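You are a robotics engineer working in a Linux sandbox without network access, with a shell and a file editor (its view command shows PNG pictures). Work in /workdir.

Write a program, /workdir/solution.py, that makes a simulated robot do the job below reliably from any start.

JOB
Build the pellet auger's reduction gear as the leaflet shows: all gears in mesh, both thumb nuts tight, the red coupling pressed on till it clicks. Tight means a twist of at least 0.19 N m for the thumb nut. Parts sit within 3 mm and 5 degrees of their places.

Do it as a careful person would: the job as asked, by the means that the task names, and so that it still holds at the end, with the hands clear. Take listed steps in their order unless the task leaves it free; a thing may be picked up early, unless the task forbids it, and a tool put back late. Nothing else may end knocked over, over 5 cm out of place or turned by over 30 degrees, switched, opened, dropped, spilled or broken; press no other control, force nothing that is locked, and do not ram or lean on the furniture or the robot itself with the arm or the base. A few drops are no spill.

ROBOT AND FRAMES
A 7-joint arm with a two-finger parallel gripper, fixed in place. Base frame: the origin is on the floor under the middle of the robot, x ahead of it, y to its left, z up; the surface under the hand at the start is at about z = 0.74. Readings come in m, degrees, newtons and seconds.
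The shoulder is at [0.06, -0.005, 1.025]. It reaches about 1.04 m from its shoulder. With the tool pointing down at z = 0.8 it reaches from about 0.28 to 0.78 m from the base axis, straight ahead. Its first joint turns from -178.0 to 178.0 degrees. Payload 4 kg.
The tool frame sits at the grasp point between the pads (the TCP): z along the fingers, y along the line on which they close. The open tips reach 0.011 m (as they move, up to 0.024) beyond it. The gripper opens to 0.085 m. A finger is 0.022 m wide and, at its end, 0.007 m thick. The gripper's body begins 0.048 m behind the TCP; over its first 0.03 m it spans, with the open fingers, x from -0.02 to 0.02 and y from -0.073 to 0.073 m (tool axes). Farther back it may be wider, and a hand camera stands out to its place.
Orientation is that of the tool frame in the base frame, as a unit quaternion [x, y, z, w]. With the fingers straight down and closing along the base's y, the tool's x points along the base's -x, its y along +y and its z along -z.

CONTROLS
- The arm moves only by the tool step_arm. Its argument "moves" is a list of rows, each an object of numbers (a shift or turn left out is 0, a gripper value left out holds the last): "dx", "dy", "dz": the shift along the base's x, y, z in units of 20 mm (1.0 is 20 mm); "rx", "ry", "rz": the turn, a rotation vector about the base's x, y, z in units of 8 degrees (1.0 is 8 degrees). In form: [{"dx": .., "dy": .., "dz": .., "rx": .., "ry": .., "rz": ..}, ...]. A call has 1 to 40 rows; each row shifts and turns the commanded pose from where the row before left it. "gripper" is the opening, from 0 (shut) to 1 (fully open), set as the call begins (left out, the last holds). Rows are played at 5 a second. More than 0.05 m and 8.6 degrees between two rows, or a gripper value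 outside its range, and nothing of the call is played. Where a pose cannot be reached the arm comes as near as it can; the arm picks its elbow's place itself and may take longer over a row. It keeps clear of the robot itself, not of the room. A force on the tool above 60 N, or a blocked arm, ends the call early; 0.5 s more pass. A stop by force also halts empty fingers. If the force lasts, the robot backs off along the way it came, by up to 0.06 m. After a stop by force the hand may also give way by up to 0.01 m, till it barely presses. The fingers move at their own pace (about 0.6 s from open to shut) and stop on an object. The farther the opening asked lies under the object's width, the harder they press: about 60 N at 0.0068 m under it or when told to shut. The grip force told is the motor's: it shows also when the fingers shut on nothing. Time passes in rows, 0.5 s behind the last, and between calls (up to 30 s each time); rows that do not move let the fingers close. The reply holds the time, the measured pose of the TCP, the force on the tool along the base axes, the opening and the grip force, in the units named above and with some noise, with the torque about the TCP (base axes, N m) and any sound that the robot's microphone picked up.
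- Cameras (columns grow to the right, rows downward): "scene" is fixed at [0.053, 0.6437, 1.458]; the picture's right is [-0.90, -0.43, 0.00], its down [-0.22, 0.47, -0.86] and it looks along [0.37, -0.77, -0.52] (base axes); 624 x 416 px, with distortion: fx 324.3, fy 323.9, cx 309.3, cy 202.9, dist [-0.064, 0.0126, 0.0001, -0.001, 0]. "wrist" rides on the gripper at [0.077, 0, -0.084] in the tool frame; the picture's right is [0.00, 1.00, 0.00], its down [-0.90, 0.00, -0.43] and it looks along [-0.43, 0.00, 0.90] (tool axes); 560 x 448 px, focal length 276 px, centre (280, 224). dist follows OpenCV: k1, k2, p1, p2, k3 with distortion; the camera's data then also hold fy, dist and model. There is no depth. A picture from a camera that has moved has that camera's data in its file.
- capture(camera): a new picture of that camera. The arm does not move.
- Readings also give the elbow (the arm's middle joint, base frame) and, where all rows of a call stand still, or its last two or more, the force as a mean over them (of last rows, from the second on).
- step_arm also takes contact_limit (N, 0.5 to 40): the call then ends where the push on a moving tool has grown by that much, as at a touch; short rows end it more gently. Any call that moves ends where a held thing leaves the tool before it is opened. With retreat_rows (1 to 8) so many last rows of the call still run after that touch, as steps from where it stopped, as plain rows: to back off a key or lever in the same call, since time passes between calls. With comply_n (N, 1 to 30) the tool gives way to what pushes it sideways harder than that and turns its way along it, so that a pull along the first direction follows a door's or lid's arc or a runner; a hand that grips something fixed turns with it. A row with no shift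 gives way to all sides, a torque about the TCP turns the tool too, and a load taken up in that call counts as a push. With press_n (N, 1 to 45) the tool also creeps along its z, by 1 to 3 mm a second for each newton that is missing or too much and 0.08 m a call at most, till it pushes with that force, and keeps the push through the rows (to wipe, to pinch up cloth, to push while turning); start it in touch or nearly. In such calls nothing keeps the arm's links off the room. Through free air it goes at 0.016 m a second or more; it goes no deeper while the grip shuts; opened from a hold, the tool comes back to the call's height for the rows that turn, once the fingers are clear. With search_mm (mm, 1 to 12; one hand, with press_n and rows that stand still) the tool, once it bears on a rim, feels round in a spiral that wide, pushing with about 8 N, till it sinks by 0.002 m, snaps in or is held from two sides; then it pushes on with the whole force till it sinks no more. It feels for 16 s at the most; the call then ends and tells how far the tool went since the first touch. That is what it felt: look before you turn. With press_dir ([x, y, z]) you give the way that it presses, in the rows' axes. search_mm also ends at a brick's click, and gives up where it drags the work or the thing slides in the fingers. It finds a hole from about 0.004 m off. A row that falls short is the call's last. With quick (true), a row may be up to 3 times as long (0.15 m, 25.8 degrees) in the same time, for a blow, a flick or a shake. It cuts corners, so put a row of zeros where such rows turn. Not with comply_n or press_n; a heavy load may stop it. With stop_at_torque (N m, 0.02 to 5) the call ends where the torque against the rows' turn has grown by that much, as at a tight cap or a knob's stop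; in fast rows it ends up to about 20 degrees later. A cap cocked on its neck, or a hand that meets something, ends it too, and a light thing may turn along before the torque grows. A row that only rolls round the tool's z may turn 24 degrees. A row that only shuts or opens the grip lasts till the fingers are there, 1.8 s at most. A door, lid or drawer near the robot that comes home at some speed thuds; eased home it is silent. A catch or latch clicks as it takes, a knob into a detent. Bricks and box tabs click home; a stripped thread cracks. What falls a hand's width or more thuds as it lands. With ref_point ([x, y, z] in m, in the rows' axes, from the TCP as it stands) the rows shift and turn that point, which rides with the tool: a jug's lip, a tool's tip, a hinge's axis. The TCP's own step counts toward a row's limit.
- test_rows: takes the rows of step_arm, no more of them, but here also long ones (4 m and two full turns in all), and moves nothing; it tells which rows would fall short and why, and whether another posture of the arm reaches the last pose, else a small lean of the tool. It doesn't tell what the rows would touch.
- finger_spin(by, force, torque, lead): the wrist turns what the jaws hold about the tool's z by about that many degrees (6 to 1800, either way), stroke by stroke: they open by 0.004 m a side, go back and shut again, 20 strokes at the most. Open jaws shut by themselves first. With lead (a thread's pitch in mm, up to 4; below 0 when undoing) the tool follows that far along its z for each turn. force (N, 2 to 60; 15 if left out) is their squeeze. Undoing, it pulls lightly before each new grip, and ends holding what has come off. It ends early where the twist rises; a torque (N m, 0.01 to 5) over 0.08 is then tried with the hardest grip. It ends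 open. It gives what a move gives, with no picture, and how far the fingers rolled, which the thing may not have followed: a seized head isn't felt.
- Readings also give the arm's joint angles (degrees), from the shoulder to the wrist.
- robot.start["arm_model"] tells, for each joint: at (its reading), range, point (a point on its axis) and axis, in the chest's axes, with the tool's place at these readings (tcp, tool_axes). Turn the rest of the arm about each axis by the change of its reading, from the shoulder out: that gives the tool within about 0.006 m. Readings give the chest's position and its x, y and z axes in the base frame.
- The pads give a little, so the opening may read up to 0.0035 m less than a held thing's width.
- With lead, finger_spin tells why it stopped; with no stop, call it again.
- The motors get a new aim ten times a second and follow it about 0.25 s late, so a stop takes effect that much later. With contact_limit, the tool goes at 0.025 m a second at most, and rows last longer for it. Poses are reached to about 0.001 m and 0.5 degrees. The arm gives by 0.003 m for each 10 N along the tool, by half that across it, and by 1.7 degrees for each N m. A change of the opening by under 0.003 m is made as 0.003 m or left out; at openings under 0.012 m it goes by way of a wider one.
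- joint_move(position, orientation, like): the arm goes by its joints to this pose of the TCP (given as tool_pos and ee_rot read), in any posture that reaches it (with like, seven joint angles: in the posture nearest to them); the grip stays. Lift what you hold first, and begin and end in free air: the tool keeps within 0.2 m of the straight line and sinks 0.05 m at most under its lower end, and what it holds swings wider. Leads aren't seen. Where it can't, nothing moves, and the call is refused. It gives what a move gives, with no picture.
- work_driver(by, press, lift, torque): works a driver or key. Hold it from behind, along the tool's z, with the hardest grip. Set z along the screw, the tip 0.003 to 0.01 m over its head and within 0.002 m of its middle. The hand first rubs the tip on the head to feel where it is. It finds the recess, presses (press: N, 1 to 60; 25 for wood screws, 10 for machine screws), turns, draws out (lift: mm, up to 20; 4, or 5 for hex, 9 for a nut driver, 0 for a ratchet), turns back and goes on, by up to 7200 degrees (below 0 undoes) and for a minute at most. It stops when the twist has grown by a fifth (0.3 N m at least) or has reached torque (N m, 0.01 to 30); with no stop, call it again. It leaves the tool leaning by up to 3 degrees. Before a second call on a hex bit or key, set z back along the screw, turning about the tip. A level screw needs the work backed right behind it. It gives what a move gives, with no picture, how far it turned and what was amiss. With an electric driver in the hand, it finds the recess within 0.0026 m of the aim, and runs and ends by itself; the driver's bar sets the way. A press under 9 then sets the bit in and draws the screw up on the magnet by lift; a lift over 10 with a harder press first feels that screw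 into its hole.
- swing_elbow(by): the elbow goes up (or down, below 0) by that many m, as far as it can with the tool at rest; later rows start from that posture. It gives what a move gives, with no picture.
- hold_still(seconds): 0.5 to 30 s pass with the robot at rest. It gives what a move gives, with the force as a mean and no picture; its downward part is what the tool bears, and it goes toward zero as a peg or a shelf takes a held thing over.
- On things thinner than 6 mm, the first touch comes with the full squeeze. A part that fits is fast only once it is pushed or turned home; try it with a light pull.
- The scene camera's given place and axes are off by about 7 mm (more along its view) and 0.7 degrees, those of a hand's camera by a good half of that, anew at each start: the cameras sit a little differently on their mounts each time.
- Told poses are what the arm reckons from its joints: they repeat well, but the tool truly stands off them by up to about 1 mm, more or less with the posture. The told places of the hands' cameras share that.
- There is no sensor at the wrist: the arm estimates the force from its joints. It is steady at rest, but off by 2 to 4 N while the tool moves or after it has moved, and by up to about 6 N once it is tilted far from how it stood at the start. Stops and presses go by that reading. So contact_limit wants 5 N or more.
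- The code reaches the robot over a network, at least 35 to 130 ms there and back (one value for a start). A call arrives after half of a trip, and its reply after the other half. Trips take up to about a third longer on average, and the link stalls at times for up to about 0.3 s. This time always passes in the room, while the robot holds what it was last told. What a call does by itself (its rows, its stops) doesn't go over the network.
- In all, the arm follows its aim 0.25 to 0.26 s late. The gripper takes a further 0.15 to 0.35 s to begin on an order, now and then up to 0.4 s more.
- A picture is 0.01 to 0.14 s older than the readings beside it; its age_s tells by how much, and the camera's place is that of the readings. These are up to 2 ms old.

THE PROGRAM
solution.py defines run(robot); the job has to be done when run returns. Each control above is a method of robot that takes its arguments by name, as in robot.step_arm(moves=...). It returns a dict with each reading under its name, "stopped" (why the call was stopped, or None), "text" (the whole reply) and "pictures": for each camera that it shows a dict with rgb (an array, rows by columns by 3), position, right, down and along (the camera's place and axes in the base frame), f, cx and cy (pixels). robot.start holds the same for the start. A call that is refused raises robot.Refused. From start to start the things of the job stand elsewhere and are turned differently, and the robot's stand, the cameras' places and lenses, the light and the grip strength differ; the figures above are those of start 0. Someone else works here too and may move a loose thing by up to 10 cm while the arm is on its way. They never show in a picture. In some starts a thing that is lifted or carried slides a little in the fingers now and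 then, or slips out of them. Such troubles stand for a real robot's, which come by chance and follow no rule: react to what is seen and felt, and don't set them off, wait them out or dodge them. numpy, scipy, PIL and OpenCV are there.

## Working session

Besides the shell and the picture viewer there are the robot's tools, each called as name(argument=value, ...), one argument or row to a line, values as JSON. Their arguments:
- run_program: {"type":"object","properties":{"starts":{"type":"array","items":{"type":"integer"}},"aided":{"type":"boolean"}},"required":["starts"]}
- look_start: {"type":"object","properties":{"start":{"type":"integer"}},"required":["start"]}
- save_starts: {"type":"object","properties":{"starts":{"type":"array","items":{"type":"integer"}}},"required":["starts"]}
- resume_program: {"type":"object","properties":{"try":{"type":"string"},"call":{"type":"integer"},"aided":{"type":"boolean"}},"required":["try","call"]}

Start 0 reads:
time: 0.0
tool_pos: [0.4232, -0.1795, 1.0729]
ee_rot: [0.0, 1.0, 0.0, 0.0]
ft_force: [0.0, 0.0, 0.0]
torque: [0.0, 0.0, 0.0]
gripper_width: 0.0852
finger_force: 0.1
joint angles: [-3.1, 13.7, 30.5, 87.4, -7.0, 80.9, -146.0]
elbow: [0.1621, -0.0119, 1.4331]
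chest position: [-0.0, 0.0, 1.0249]
chest axes: [[1.0, -0.0002, 0.0], [0.0002, 1.0, 0.0], [0.0, 0.0, 1.0]]
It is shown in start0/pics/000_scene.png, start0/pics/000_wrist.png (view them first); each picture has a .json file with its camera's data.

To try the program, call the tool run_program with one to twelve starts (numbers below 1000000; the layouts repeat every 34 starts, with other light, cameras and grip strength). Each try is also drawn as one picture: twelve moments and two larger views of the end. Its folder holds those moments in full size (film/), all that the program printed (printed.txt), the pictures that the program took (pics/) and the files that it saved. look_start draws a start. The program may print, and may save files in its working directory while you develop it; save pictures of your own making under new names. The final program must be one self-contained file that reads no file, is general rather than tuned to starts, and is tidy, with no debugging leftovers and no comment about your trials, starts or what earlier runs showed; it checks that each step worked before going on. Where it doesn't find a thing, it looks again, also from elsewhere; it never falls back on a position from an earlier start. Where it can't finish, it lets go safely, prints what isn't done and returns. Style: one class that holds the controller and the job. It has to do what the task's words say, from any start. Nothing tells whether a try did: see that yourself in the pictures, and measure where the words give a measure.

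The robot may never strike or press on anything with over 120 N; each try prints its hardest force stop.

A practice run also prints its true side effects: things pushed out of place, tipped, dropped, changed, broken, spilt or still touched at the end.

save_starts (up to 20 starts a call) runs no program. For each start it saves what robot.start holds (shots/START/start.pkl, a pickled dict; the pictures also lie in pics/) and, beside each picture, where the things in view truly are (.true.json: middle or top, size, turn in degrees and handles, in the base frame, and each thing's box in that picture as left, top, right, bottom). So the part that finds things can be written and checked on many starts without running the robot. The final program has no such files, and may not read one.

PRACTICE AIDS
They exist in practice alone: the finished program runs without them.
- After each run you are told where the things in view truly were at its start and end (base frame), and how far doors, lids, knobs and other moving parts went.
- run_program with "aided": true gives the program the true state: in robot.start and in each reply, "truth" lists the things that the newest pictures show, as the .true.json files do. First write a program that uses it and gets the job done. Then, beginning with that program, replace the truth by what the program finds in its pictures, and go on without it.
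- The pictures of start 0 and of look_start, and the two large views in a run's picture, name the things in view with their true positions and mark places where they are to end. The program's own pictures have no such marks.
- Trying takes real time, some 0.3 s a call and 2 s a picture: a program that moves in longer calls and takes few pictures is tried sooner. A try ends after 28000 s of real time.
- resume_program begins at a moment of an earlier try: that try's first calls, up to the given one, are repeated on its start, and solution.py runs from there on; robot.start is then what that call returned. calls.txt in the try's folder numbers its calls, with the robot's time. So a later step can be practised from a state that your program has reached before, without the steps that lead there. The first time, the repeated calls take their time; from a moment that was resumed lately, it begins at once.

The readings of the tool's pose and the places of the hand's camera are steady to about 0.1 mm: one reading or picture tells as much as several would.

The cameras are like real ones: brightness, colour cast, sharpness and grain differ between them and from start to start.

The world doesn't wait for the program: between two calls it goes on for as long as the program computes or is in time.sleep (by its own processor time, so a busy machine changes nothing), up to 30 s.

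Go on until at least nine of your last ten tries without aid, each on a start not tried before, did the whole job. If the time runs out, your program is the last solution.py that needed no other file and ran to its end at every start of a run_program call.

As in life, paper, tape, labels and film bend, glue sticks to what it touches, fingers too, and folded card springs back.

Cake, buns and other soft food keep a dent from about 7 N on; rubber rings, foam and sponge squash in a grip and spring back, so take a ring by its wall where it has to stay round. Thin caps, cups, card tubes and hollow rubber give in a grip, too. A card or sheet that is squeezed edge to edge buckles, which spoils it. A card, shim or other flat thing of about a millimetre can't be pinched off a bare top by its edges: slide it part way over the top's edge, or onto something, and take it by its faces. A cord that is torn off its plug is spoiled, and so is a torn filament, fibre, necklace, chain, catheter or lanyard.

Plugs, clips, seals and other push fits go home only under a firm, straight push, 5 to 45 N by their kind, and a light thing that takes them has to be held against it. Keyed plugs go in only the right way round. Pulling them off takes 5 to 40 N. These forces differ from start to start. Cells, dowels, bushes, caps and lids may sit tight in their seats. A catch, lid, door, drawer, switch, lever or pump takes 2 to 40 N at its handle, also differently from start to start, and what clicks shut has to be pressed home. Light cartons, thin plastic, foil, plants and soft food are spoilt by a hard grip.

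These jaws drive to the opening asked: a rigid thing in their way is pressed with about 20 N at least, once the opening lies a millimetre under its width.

```bash
cd /workdir; ls -laR . | head -50; cat start0/pics/*.json; nproc; free -g; python3 -V; pip list 2>/dev/null
```

```text
.:
total 16
drwxr-xr-x  4 agent agent 4096 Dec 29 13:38 .
drwxr-xr-x 22 root  root  4096 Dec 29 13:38 ..
drwxr-xr-x  2 agent agent 4096 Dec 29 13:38 pics
drwxr-xr-x  3 agent agent 4096 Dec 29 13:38 start0

./pics:
total 8
drwxr-xr-x 2 agent agent 4096 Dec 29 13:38 .
drwxr-xr-x 4 agent agent 4096 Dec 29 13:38 ..

./start0:
total 12
drwxr-xr-x 3 agent agent 4096 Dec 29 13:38 .
drwxr-xr-x 4 agent agent 4096 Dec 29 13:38 ..
drwxr-xr-x 2 agent agent 4096 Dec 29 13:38 pics

./start0/pics:
total 836
drwxr-xr-x 2 agent agent   4096 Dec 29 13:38 .
drwxr-xr-x 3 agent agent   4096 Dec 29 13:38 ..
-rw-r--r-- 1 agent agent    271 Jan  1  1970 000_scene.json
-rw-r--r-- 1 agent agent 449323 Jan  1  1970 000_scene.png
-rw-r--r-- 1 agent agent    195 Jan  1  1970 000_wrist.json
-rw-r--r-- 1 agent agent 385742 Jan  1  1970 000_wrist.png
{"position": [0.053, 0.6437, 1.458], "right": [-0.904, -0.4275, 0.0], "down": [-0.2203, 0.466, -0.8569], "along": [0.3663, -0.7747, -0.5155], "f": 324.3, "cx": 309.3, "cy": 202.9, "fy": 323.9, "dist": [-0.064, 0.0126, 0.0001, -0.001, 0], "model": "radial", "age_s": 0.06}{"position": [0.3467, -0.1793, 1.158], "right": [-0.0005, 1.0, 0.0002], "down": [0.9023, 0.0004, 0.4312], "along": [0.4312, 0.0004, -0.9023], "f": 276.5, "cx": 280.0, "cy": 224.0, "age_s": 0.033}2
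               total        used        free      shared  buff/cache   available
Mem:               3           0           3           0           0           3
Swap:              0           0           0
Python 3.13.15
```

View /workdir/start0/pics/000_scene.png

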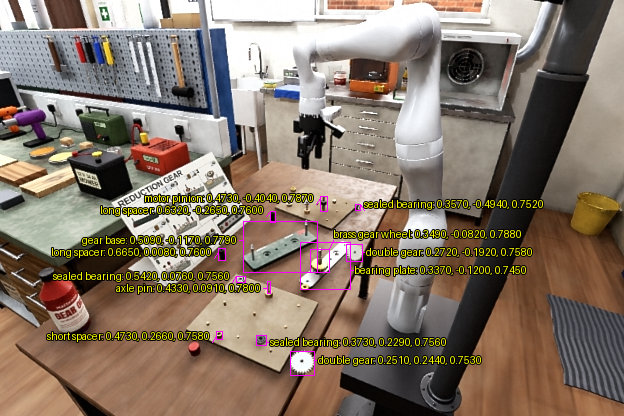

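View /workdir/start0/pics/000_wrist.png

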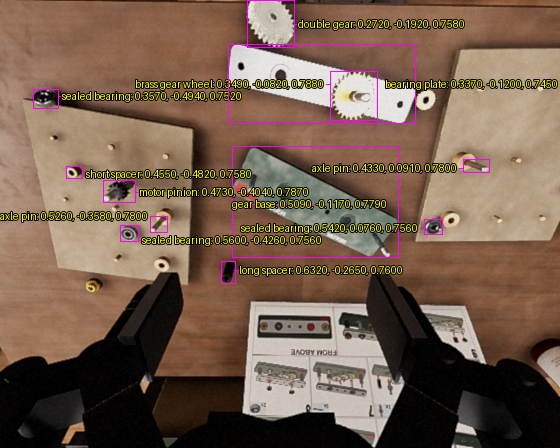

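save_starts(
  starts=[0,1,2,3,4,5,6,7,8,9,10,11,12,13,14,15,16,17,18,19],
)

```text
shots/0: start.pkl, pics/000_scene.true.json, pics/000_wrist.true.json
shots/1: start.pkl, pics/000_scene.true.json, pics/000_wrist.true.json
shots/2: start.pkl, pics/000_scene.true.json, pics/000_wrist.true.json
shots/3: start.pkl, pics/000_scene.true.json, pics/000_wrist.true.json
shots/4: start.pkl, pics/000_scene.true.json, pics/000_wrist.true.json
shots/5: start.pkl, pics/000_scene.true.json, pics/000_wrist.true.json
shots/6: start.pkl, pics/000_scene.true.json, pics/000_wrist.true.json
shots/7: start.pkl, pics/000_scene.true.json, pics/000_wrist.true.json
shots/8: start.pkl, pics/000_scene.true.json, pics/000_wrist.true.json
shots/9: start.pkl, pics/000_scene.true.json, pics/000_wrist.true.json
shots/10: start.pkl, pics/000_scene.true.json, pics/000_wrist.true.json
shots/11: start.pkl, pics/000_scene.true.json, pics/000_wrist.true.json
shots/12: start.pkl, pics/000_scene.true.json, pics/000_wrist.true.json
shots/13: start.pkl, pics/000_scene.true.json, pics/000_wrist.true.json
shots/14: start.pkl, pics/000_scene.true.json, pics/000_wrist.true.json
shots/15: start.pkl, pics/000_scene.true.json, pics/000_wrist.true.json
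shots/16: start.pkl, pics/000_scene.true.json, pics/000_wrist.true.json
shots/17: start.pkl, pics/000_scene.true.json, pics/000_wrist.true.json
shots/18: start.pkl, pics/000_scene.true.json, pics/000_wrist.true.json
shots/19: start.pkl, pics/000_scene.true.json, pics/000_wrist.true.json
```

```bash
cd /workdir; ls -R shots | head -30; cat shots/0/pics/*.true.json; python3 -c "
import numpy, scipy, cv2, PIL
print(numpy.__version__, scipy.__version__, cv2.__version__, PIL.__version__)
import pkgutil
print([m.name for m in pkgutil.iter_modules() if 'site-packages' in str(m.module_finder)])
"; which gcc g++ clang cc
```

```text
shots:
0
1
10
11
12
13
14
15
16
17
18
19
2
3
4
5
6
7
8
9

shots/0:
pics
start.pkl

shots/0/pics:
000_scene.json
000_scene.png
000_scene.true.json
{"time_s": 0.0, "things": [{"name": "gear base", "centre": [0.509, -0.117, 0.779], "size": [0.264, 0.08, 0.079], "yaw": 64.0, "tilt": 0, "foot_top_z": [0.74, 0.819], "box": [243, 221, 317, 272]}, {"name": "sealed bearing", "centre": [0.542, 0.076, 0.756], "size": [0.026, 0.026, 0.008], "yaw": -140.0, "tilt": 0, "foot_top_z": [0.752, 0.76], "box": [236, 276, 245, 282]}, {"name": "sealed bearing", "centre": [0.373, 0.229, 0.756], "size": [0.026, 0.026, 0.008], "yaw": 58.0, "tilt": 0, "foot_top_z": [0.752, 0.76], "box": [256, 335, 266, 345]}, {"name": "axle pin", "centre": [0.433, 0.091, 0.78], "size": [0.008, 0.008, 0.057], "yaw": -89.0, "tilt": 0, "foot_top_z": [0.752, 0.809], "box": [267, 281, 270, 293]}, {"name": "double gear", "centre": [0.251, 0.244, 0.753], "size": [0.057, 0.058, 0.027], "yaw": -24.0, "tilt": 0, "foot_top_z": [0.74, 0.767], "box": [290, 351, 314, 375]}, {"name": "short spacer", "centre": [0.473, 0.266, 0.758], "size": [0.015, 0.014, 0.013], "yaw": 179.0, "tilt": 0, "foot_top_z": [0.752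, 0.765], "box": [216, 331, 222, 339]}, {"name": "long spacer", "centre": [0.665, 0.008, 0.76], "size": [0.018, 0.017, 0.041], "yaw": 94.0, "tilt": 0, "foot_top_z": [0.74, 0.781], "box": [218, 248, 225, 260]}, {"name": "sealed bearing", "centre": [0.357, -0.494, 0.752], "size": [0.026, 0.026, 0.008], "yaw": 17.0, "tilt": 50, "foot_top_z": [0.737, 0.767], "box": [355, 204, 360, 210]}, {"name": "sealed bearing", "centre": [0.56, -0.426, 0.756], "size": [0.026, 0.026, 0.008], "yaw": -28.0, "tilt": 0, "foot_top_z": [0.752, 0.76]}, {"name": "axle pin", "centre": [0.526, -0.358, 0.78], "size": [0.008, 0.008, 0.057], "yaw": -99.0, "tilt": 0, "foot_top_z": [0.752, 0.809]}, {"name": "double gear", "centre": [0.272, -0.192, 0.758], "size": [0.057, 0.058, 0.027], "yaw": -140.0, "tilt": 42, "foot_top_z": [0.726, 0.79], "box": [346, 244, 362, 261]}, {"name": "short spacer", "centre": [0.455, -0.482, 0.758], "size": [0.015, 0.014, 0.013], "yaw": -22.0, "tilt": 0, "foot_top_z": [0.752, 0.765]}, {"name": "long spacer", "centre": [0.632, -0.265, 0.76], "size": [0.018, 0.017, 0.041], "yaw": -117.0, "tilt": 0, "foot_top_z": [0.74, 0.781], "box": [270, 211, 275, 222]}, {"name": "brass gear wheel", "centre": [0.349, -0.082, 0.788], "size": [0.057, 0.058, 0.077], "yaw": -121.0, "tilt": 0, "foot_top_z": [0.75, 0.827], "box": [310, 249, 329, 272]}, {"name": "motor pinion", "centre": [0.473, -0.404, 0.787], "size": [0.025, 0.025, 0.07], "yaw": -100.0, "tilt": 0, "foot_top_z": [0.752, 0.823], "box": [320, 196, 327, 211]}, {"name": "bearing plate", "centre": [0.337, -0.12, 0.745], "size": [0.25, 0.046, 0.01], "yaw": -101.0, "tilt": 0, "foot_top_z": [0.74, 0.75], "box": [300, 242, 350, 289]}]}{"time_s": 0.0, "things": [{"name": "gear base", "centre": [0.509, -0.117, 0.779], "size": [0.264, 0.08, 0.079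], "yaw": 64.0, "tilt": 0, "foot_top_z": [0.74, 0.819], "box": [232, 146, 398, 257]}, {"name": "sealed bearing", "centre": [0.542, 0.076, 0.756], "size": [0.026, 0.026, 0.008], "yaw": -140.0, "tilt": 0, "foot_top_z": [0.752, 0.76], "box": [424, 219, 442, 234]}, {"name": "sealed bearing", "centre": [0.373, 0.229, 0.756], "size": [0.026, 0.026, 0.008], "yaw": 58.0, "tilt": 0, "foot_top_z": [0.752, 0.76]}, {"name": "axle pin", "centre": [0.433, 0.091, 0.78], "size": [0.008, 0.008, 0.057], "yaw": -89.0, "tilt": 0, "foot_top_z": [0.752, 0.809], "box": [463, 159, 489, 172]}, {"name": "double gear", "centre": [0.251, 0.244, 0.753], "size": [0.057, 0.058, 0.027], "yaw": -24.0, "tilt": 0, "foot_top_z": [0.74, 0.767]}, {"name": "short spacer", "centre": [0.473, 0.266, 0.758], "size": [0.015, 0.014, 0.013], "yaw": 179.0, "tilt": 0, "foot_top_z": [0.752, 0.765]}, {"name": "long spacer", "centre": [0.665, 0.008, 0.76], "size": [0.018, 0.017, 0.041], "yaw": 94.0, "tilt": 0, "foot_top_z": [0.74, 0.781]}, {"name": "sealed bearing", "centre": [0.357, -0.494, 0.752], "size": [0.026, 0.026, 0.008], "yaw": 17.0, "tilt": 50, "foot_top_z": [0.737, 0.767], "box": [33, 89, 58, 108]}, {"name": "sealed bearing", "centre": [0.56, -0.426, 0.756], "size": [0.026, 0.026, 0.008], "yaw": -28.0, "tilt": 0, "foot_top_z": [0.752, 0.76], "box": [120, 225, 138, 241]}, {"name": "axle pin", "centre": [0.526, -0.358, 0.78], "size": [0.008, 0.008, 0.057], "yaw": -99.0, "tilt": 0, "foot_top_z": [0.752, 0.809], "box": [150, 216, 167, 232]}, {"name": "double gear", "centre": [0.272, -0.192, 0.758], "size": [0.057, 0.058, 0.027], "yaw": -140.0, "tilt": 42, "foot_top_z": [0.726, 0.79], "box": [247, 0, 294, 47]}, {"name": "short spacer", "centre": [0.455, -0.482, 0.758], "size": [0.015, 0.014, 0.013], "yaw": -22.0, "tilt":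 0, "foot_top_z": [0.752, 0.765], "box": [66, 166, 82, 178]}, {"name": "long spacer", "centre": [0.632, -0.265, 0.76], "size": [0.018, 0.017, 0.041], "yaw": -117.0, "tilt": 0, "foot_top_z": [0.74, 0.781], "box": [221, 261, 235, 283]}, {"name": "brass gear wheel", "centre": [0.349, -0.082, 0.788], "size": [0.057, 0.058, 0.077], "yaw": -121.0, "tilt": 0, "foot_top_z": [0.75, 0.827], "box": [330, 71, 377, 120]}, {"name": "motor pinion", "centre": [0.473, -0.404, 0.787], "size": [0.025, 0.025, 0.07], "yaw": -100.0, "tilt": 0, "foot_top_z": [0.752, 0.823], "box": [103, 180, 135, 202]}, {"name": "bearing plate", "centre": [0.337, -0.12, 0.745], "size": [0.25, 0.046, 0.01], "yaw": -101.0, "tilt": 0, "foot_top_z": [0.74, 0.75], "box": [228, 44, 415, 123]}]}2.3.5 1.16.1 4.12.0 12.3.0
['OpenGL', 'PIL', 'absl', 'etils', 'fsspec', 'glfw', 'importlib_resources', 'mujoco', 'numpy', 'scipy', 'typing_extensions', 'zipp']which: no gcc in (/usr/local/sbin:/usr/local/bin:/usr/sbin:/usr/bin:/sbin:/bin)
which: no g++ in (/usr/local/sbin:/usr/local/bin:/usr/sbin:/usr/bin:/sbin:/bin)
which: no clang in (/usr/local/sbin:/usr/local/bin:/usr/sbin:/usr/bin:/sbin:/bin)
which: no cc in (/usr/local/sbin:/usr/local/bin:/usr/sbin:/usr/bin:/sbin:/bin)
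```

```bash
cd /workdir; python3 -c "
import pickle
d=pickle.load(open('shots/0/start.pkl','rb'))
for k,v in d.items():
    if k=='pictures':
        for c,p in v.items(): print(c,{kk:(vv if kk!='rgb' else vv.shape) for kk,vv in p.items()})
    else: print(k,v)
"
mkdir -p tmp
python3 -c "
from PIL import Image
import glob
for cam in ['scene','wrist']:
  for g in range(0,20,4):
    ims=[Image.open(f'shots/{i}/pics/000_{cam}.png').convert('RGB') for i in range(g,g+4)]
    w,h=ims[0].size
    M=Image.new('RGB',(2*w,2*h))
    for k,im in enumerate(ims): M.paste(im,((k%2)*w,(k//2)*h))
    M=M.resize((int(M.width*1.5),int(M.height*1.5)),Image.LANCZOS)
    M.save(f'tmp/{cam}_{g}.png')
"
```

```text
stopped None
text time: 0.0
tool_pos: [0.4232, -0.1795, 1.0729]
ee_rot: [0.0, 1.0, 0.0, 0.0]
ft_force: [0.0, 0.0, 0.0]
torque: [0.0, 0.0, 0.0]
gripper_width: 0.0852
finger_force: 0.1
joint angles: [-3.1, 13.7, 30.5, 87.4, -7.0, 80.9, -146.0]
elbow: [0.1621, -0.0119, 1.4331]
chest position: [-0.0, 0.0, 1.0249]
chest axes: [[1.0, -0.0002, 0.0], [0.0002, 1.0, 0.0], [0.0, 0.0, 1.0]]
time 0.0
tool_pos [0.4232, -0.1795, 1.0729]
ee_rot [0.0, 1.0, 0.0, 0.0]
ft_force [0.0, 0.0, 0.0]
torque [0.0, 0.0, 0.0]
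gripper_width 0.0852
finger_force 0.1
joint angles [-3.1, 13.7, 30.5, 87.4, -7.0, 80.9, -146.0]
elbow [0.1621, -0.0119, 1.4331]
chest position [-0.0, 0.0, 1.0249]
chest axes [[1.0, -0.0002, 0.0], [0.0002, 1.0, 0.0], [0.0, 0.0, 1.0]]
scene {'position': array([0.053 , 0.6437, 1.458 ]), 'right': array([-0.904 , -0.4275,  0.    ]), 'down': array([-0.2203,  0.466 , -0.8569]), 'along': array([ 0.3663, -0.7747, -0.5155]), 'f': 324.3, 'cx': 309.3, 'cy': 202.9, 'fy': 323.9, 'dist': array([-0.064 ,  0.0126,  0.0001, -0.001 ,  0.    ]), 'model': 'radial', 'age_s': 0.06, 'rgb': (416, 624, 3)}
wrist {'position': array([ 0.3467, -0.1793,  1.158 ]), 'right': array([-5.e-04,  1.e+00,  2.e-04]), 'down': array([9.023e-01, 4.000e-04, 4.312e-01]), 'along': array([ 4.312e-01,  4.000e-04, -9.023e-01]), 'f': 276.5, 'cx': 280.0, 'cy': 224.0, 'age_s': 0.033, 'rgb': (448, 560, 3)}
arm_model {'at': [-3.05, 13.67, 30.51, 87.36, -6.97, 80.86, -146.04], 'range': [[-175.0, 175.0], [-126.0, 126.0], [-175.0, 175.0], [2.0, 145.0], [-175.0, 175.0], [-117.0, 117.0], [-175.0, 175.0]], 'point': [[0.06, 0.0, -0.1284], [0.0597, -0.0054, 0.0], [0.109, -0.0144, 0.2044], [0.1621, -0.0117, 0.4081], [0.3362, -0.1214, 0.3743], [0.4231, -0.1796, 0.3575], [0.4232, -0.1796, 0.19]], 'axis': [[0.0, 0.0, 1.0], [0.0533, 0.9986, 0.0], [-0.236, 0.0126, -0.9717], [0.5385, 0.834, -0.12], [-0.8189, 0.5516, 0.1586], [0.5586, 0.8294, -0.0002], [-0.0001, 0.0003, 1.0]], 'slides': [False, False, False, False, False, False, False], 'tcp': [0.4232, -0.1796, 0.048], 'tool_axes': [[-1.0, 0.0001, -0.0001], [0.0001, 1.0, -0.0003], [0.0001, -0.0003, -1.0]]}
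```

View /workdir/tmp/wrist_0.png

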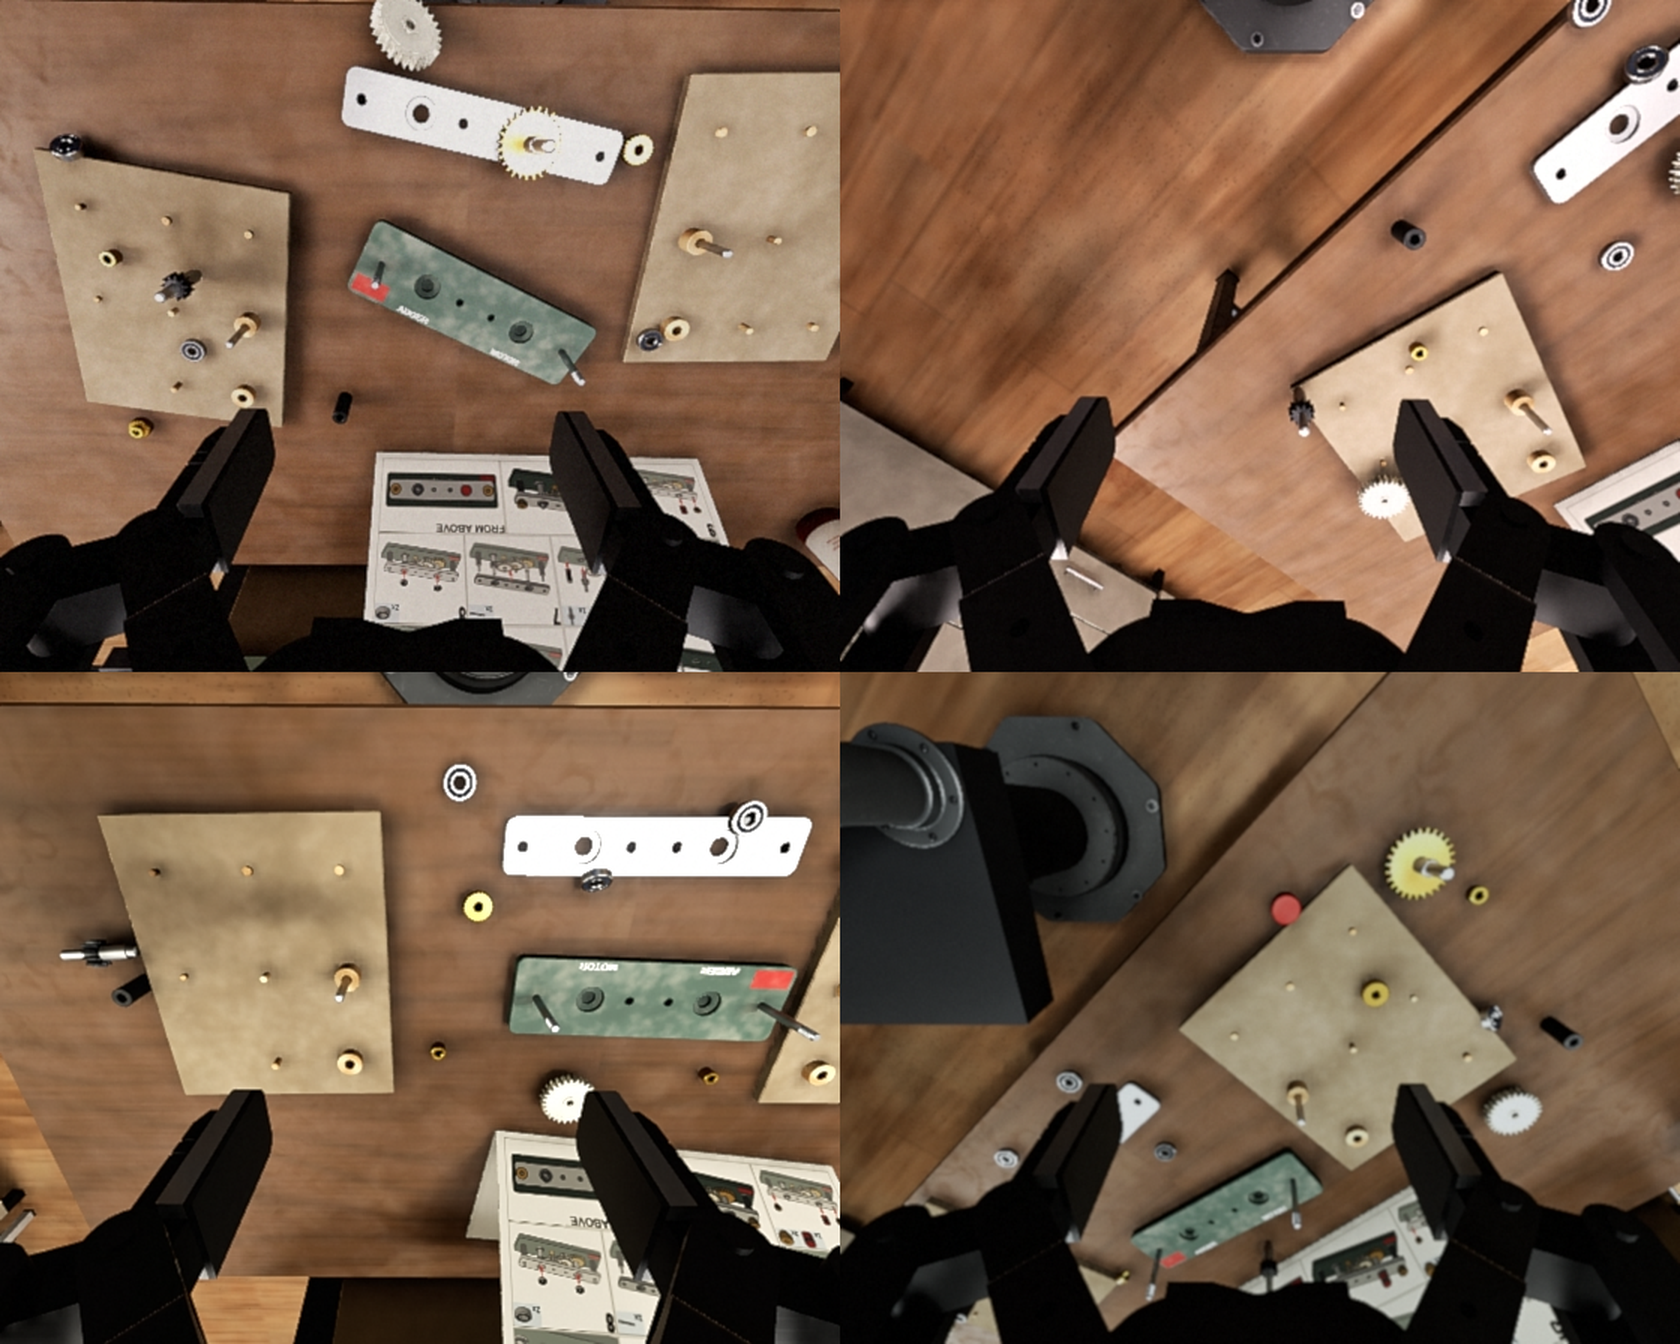

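View /workdir/tmp/scene_0.png

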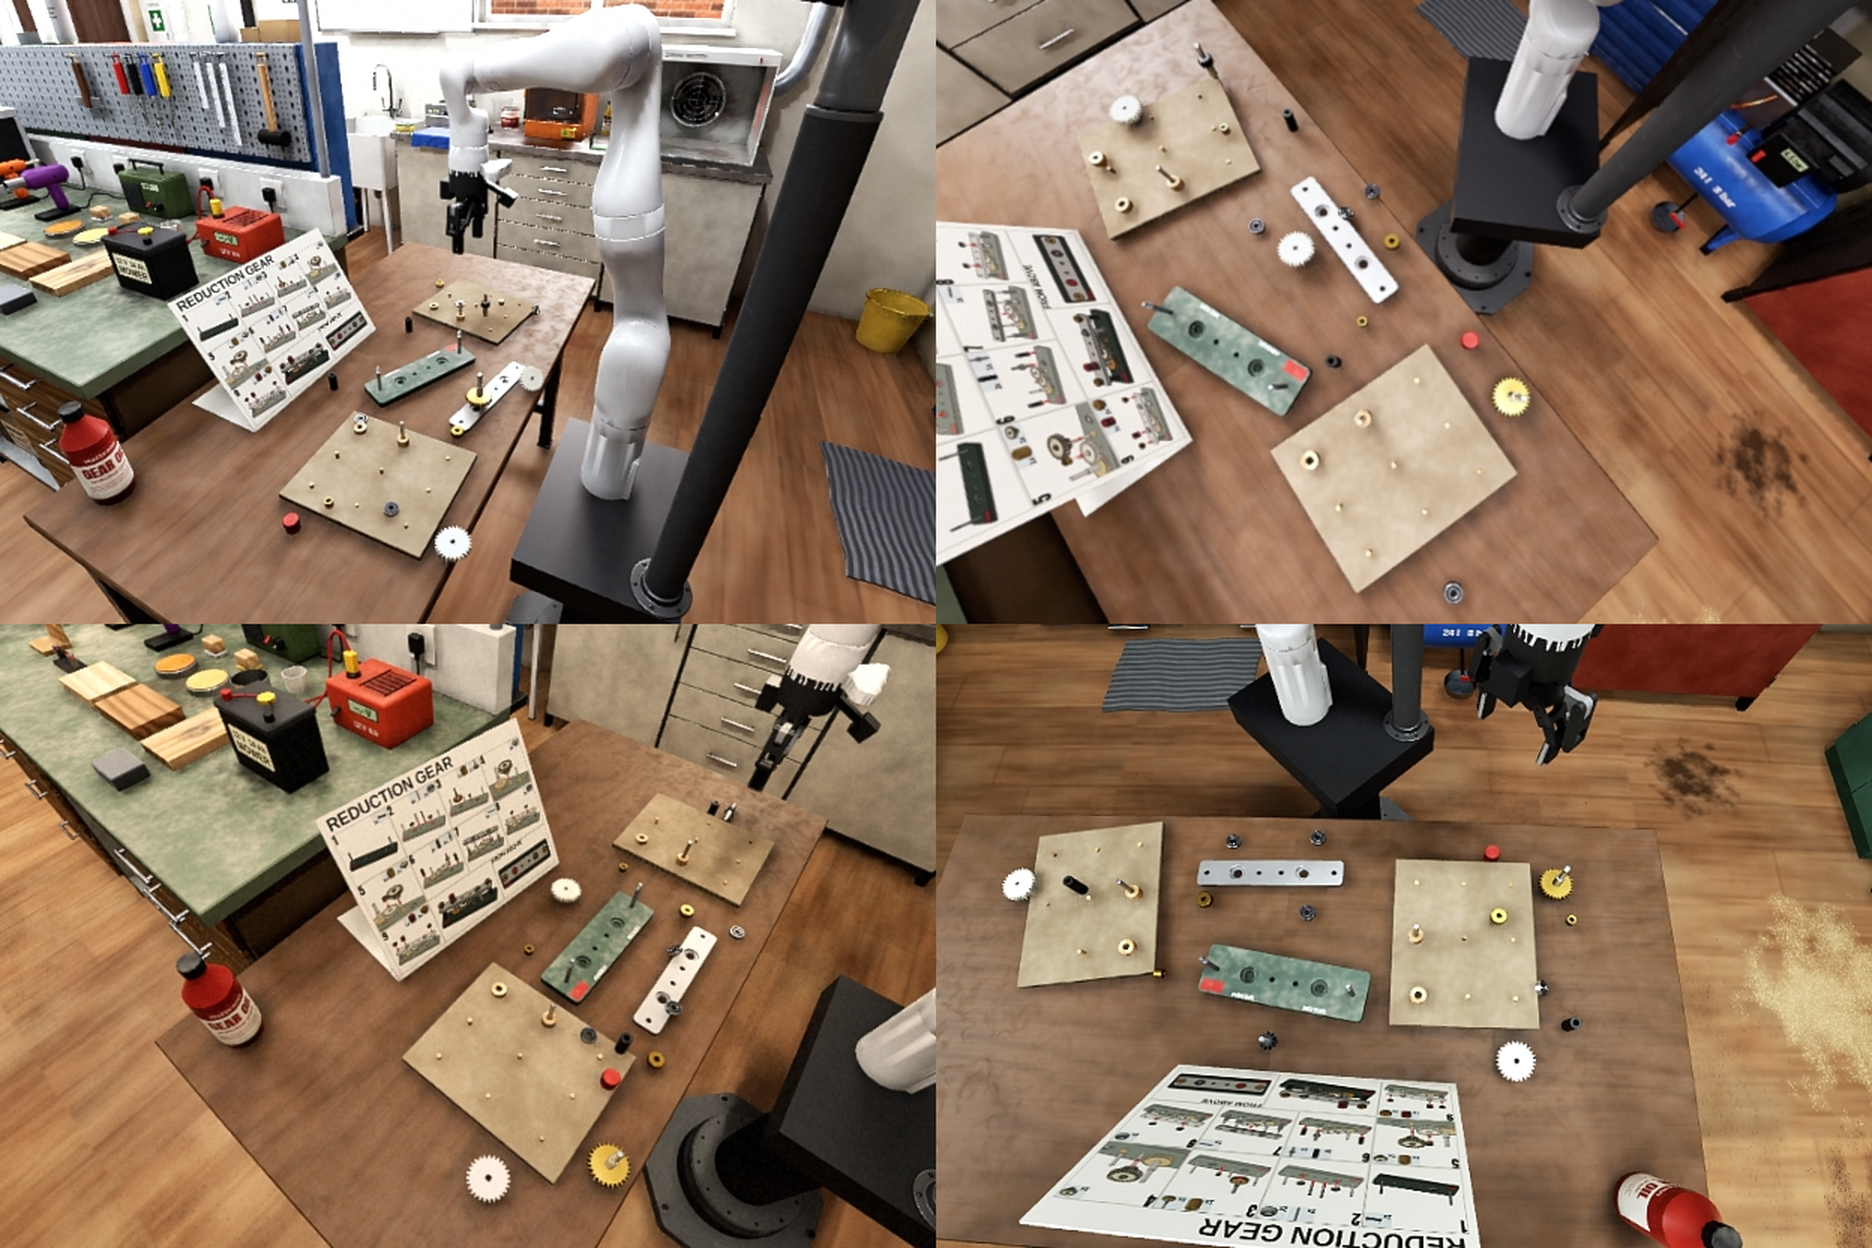

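save_starts(
  starts=[20,21,22,23,24,25,26,27,28,29,30,31,32,33],
)

```text
shots/20: start.pkl, pics/000_scene.true.json, pics/000_wrist.true.json
shots/21: start.pkl, pics/000_scene.true.json, pics/000_wrist.true.json
shots/22: start.pkl, pics/000_scene.true.json, pics/000_wrist.true.json
shots/23: start.pkl, pics/000_scene.true.json, pics/000_wrist.true.json
shots/24: start.pkl, pics/000_scene.true.json, pics/000_wrist.true.json
shots/25: start.pkl, pics/000_scene.true.json, pics/000_wrist.true.json
shots/26: start.pkl, pics/000_scene.true.json, pics/000_wrist.true.json
shots/27: start.pkl, pics/000_scene.true.json, pics/000_wrist.true.json
shots/28: start.pkl, pics/000_scene.true.json, pics/000_wrist.true.json
shots/29: start.pkl, pics/000_scene.true.json, pics/000_wrist.true.json
shots/30: start.pkl, pics/000_scene.true.json, pics/000_wrist.true.json
shots/31: start.pkl, pics/000_scene.true.json, pics/000_wrist.true.json
shots/32: start.pkl, pics/000_scene.true.json, pics/000_wrist.true.json
shots/33: start.pkl, pics/000_scene.true.json, pics/000_wrist.true.json
```

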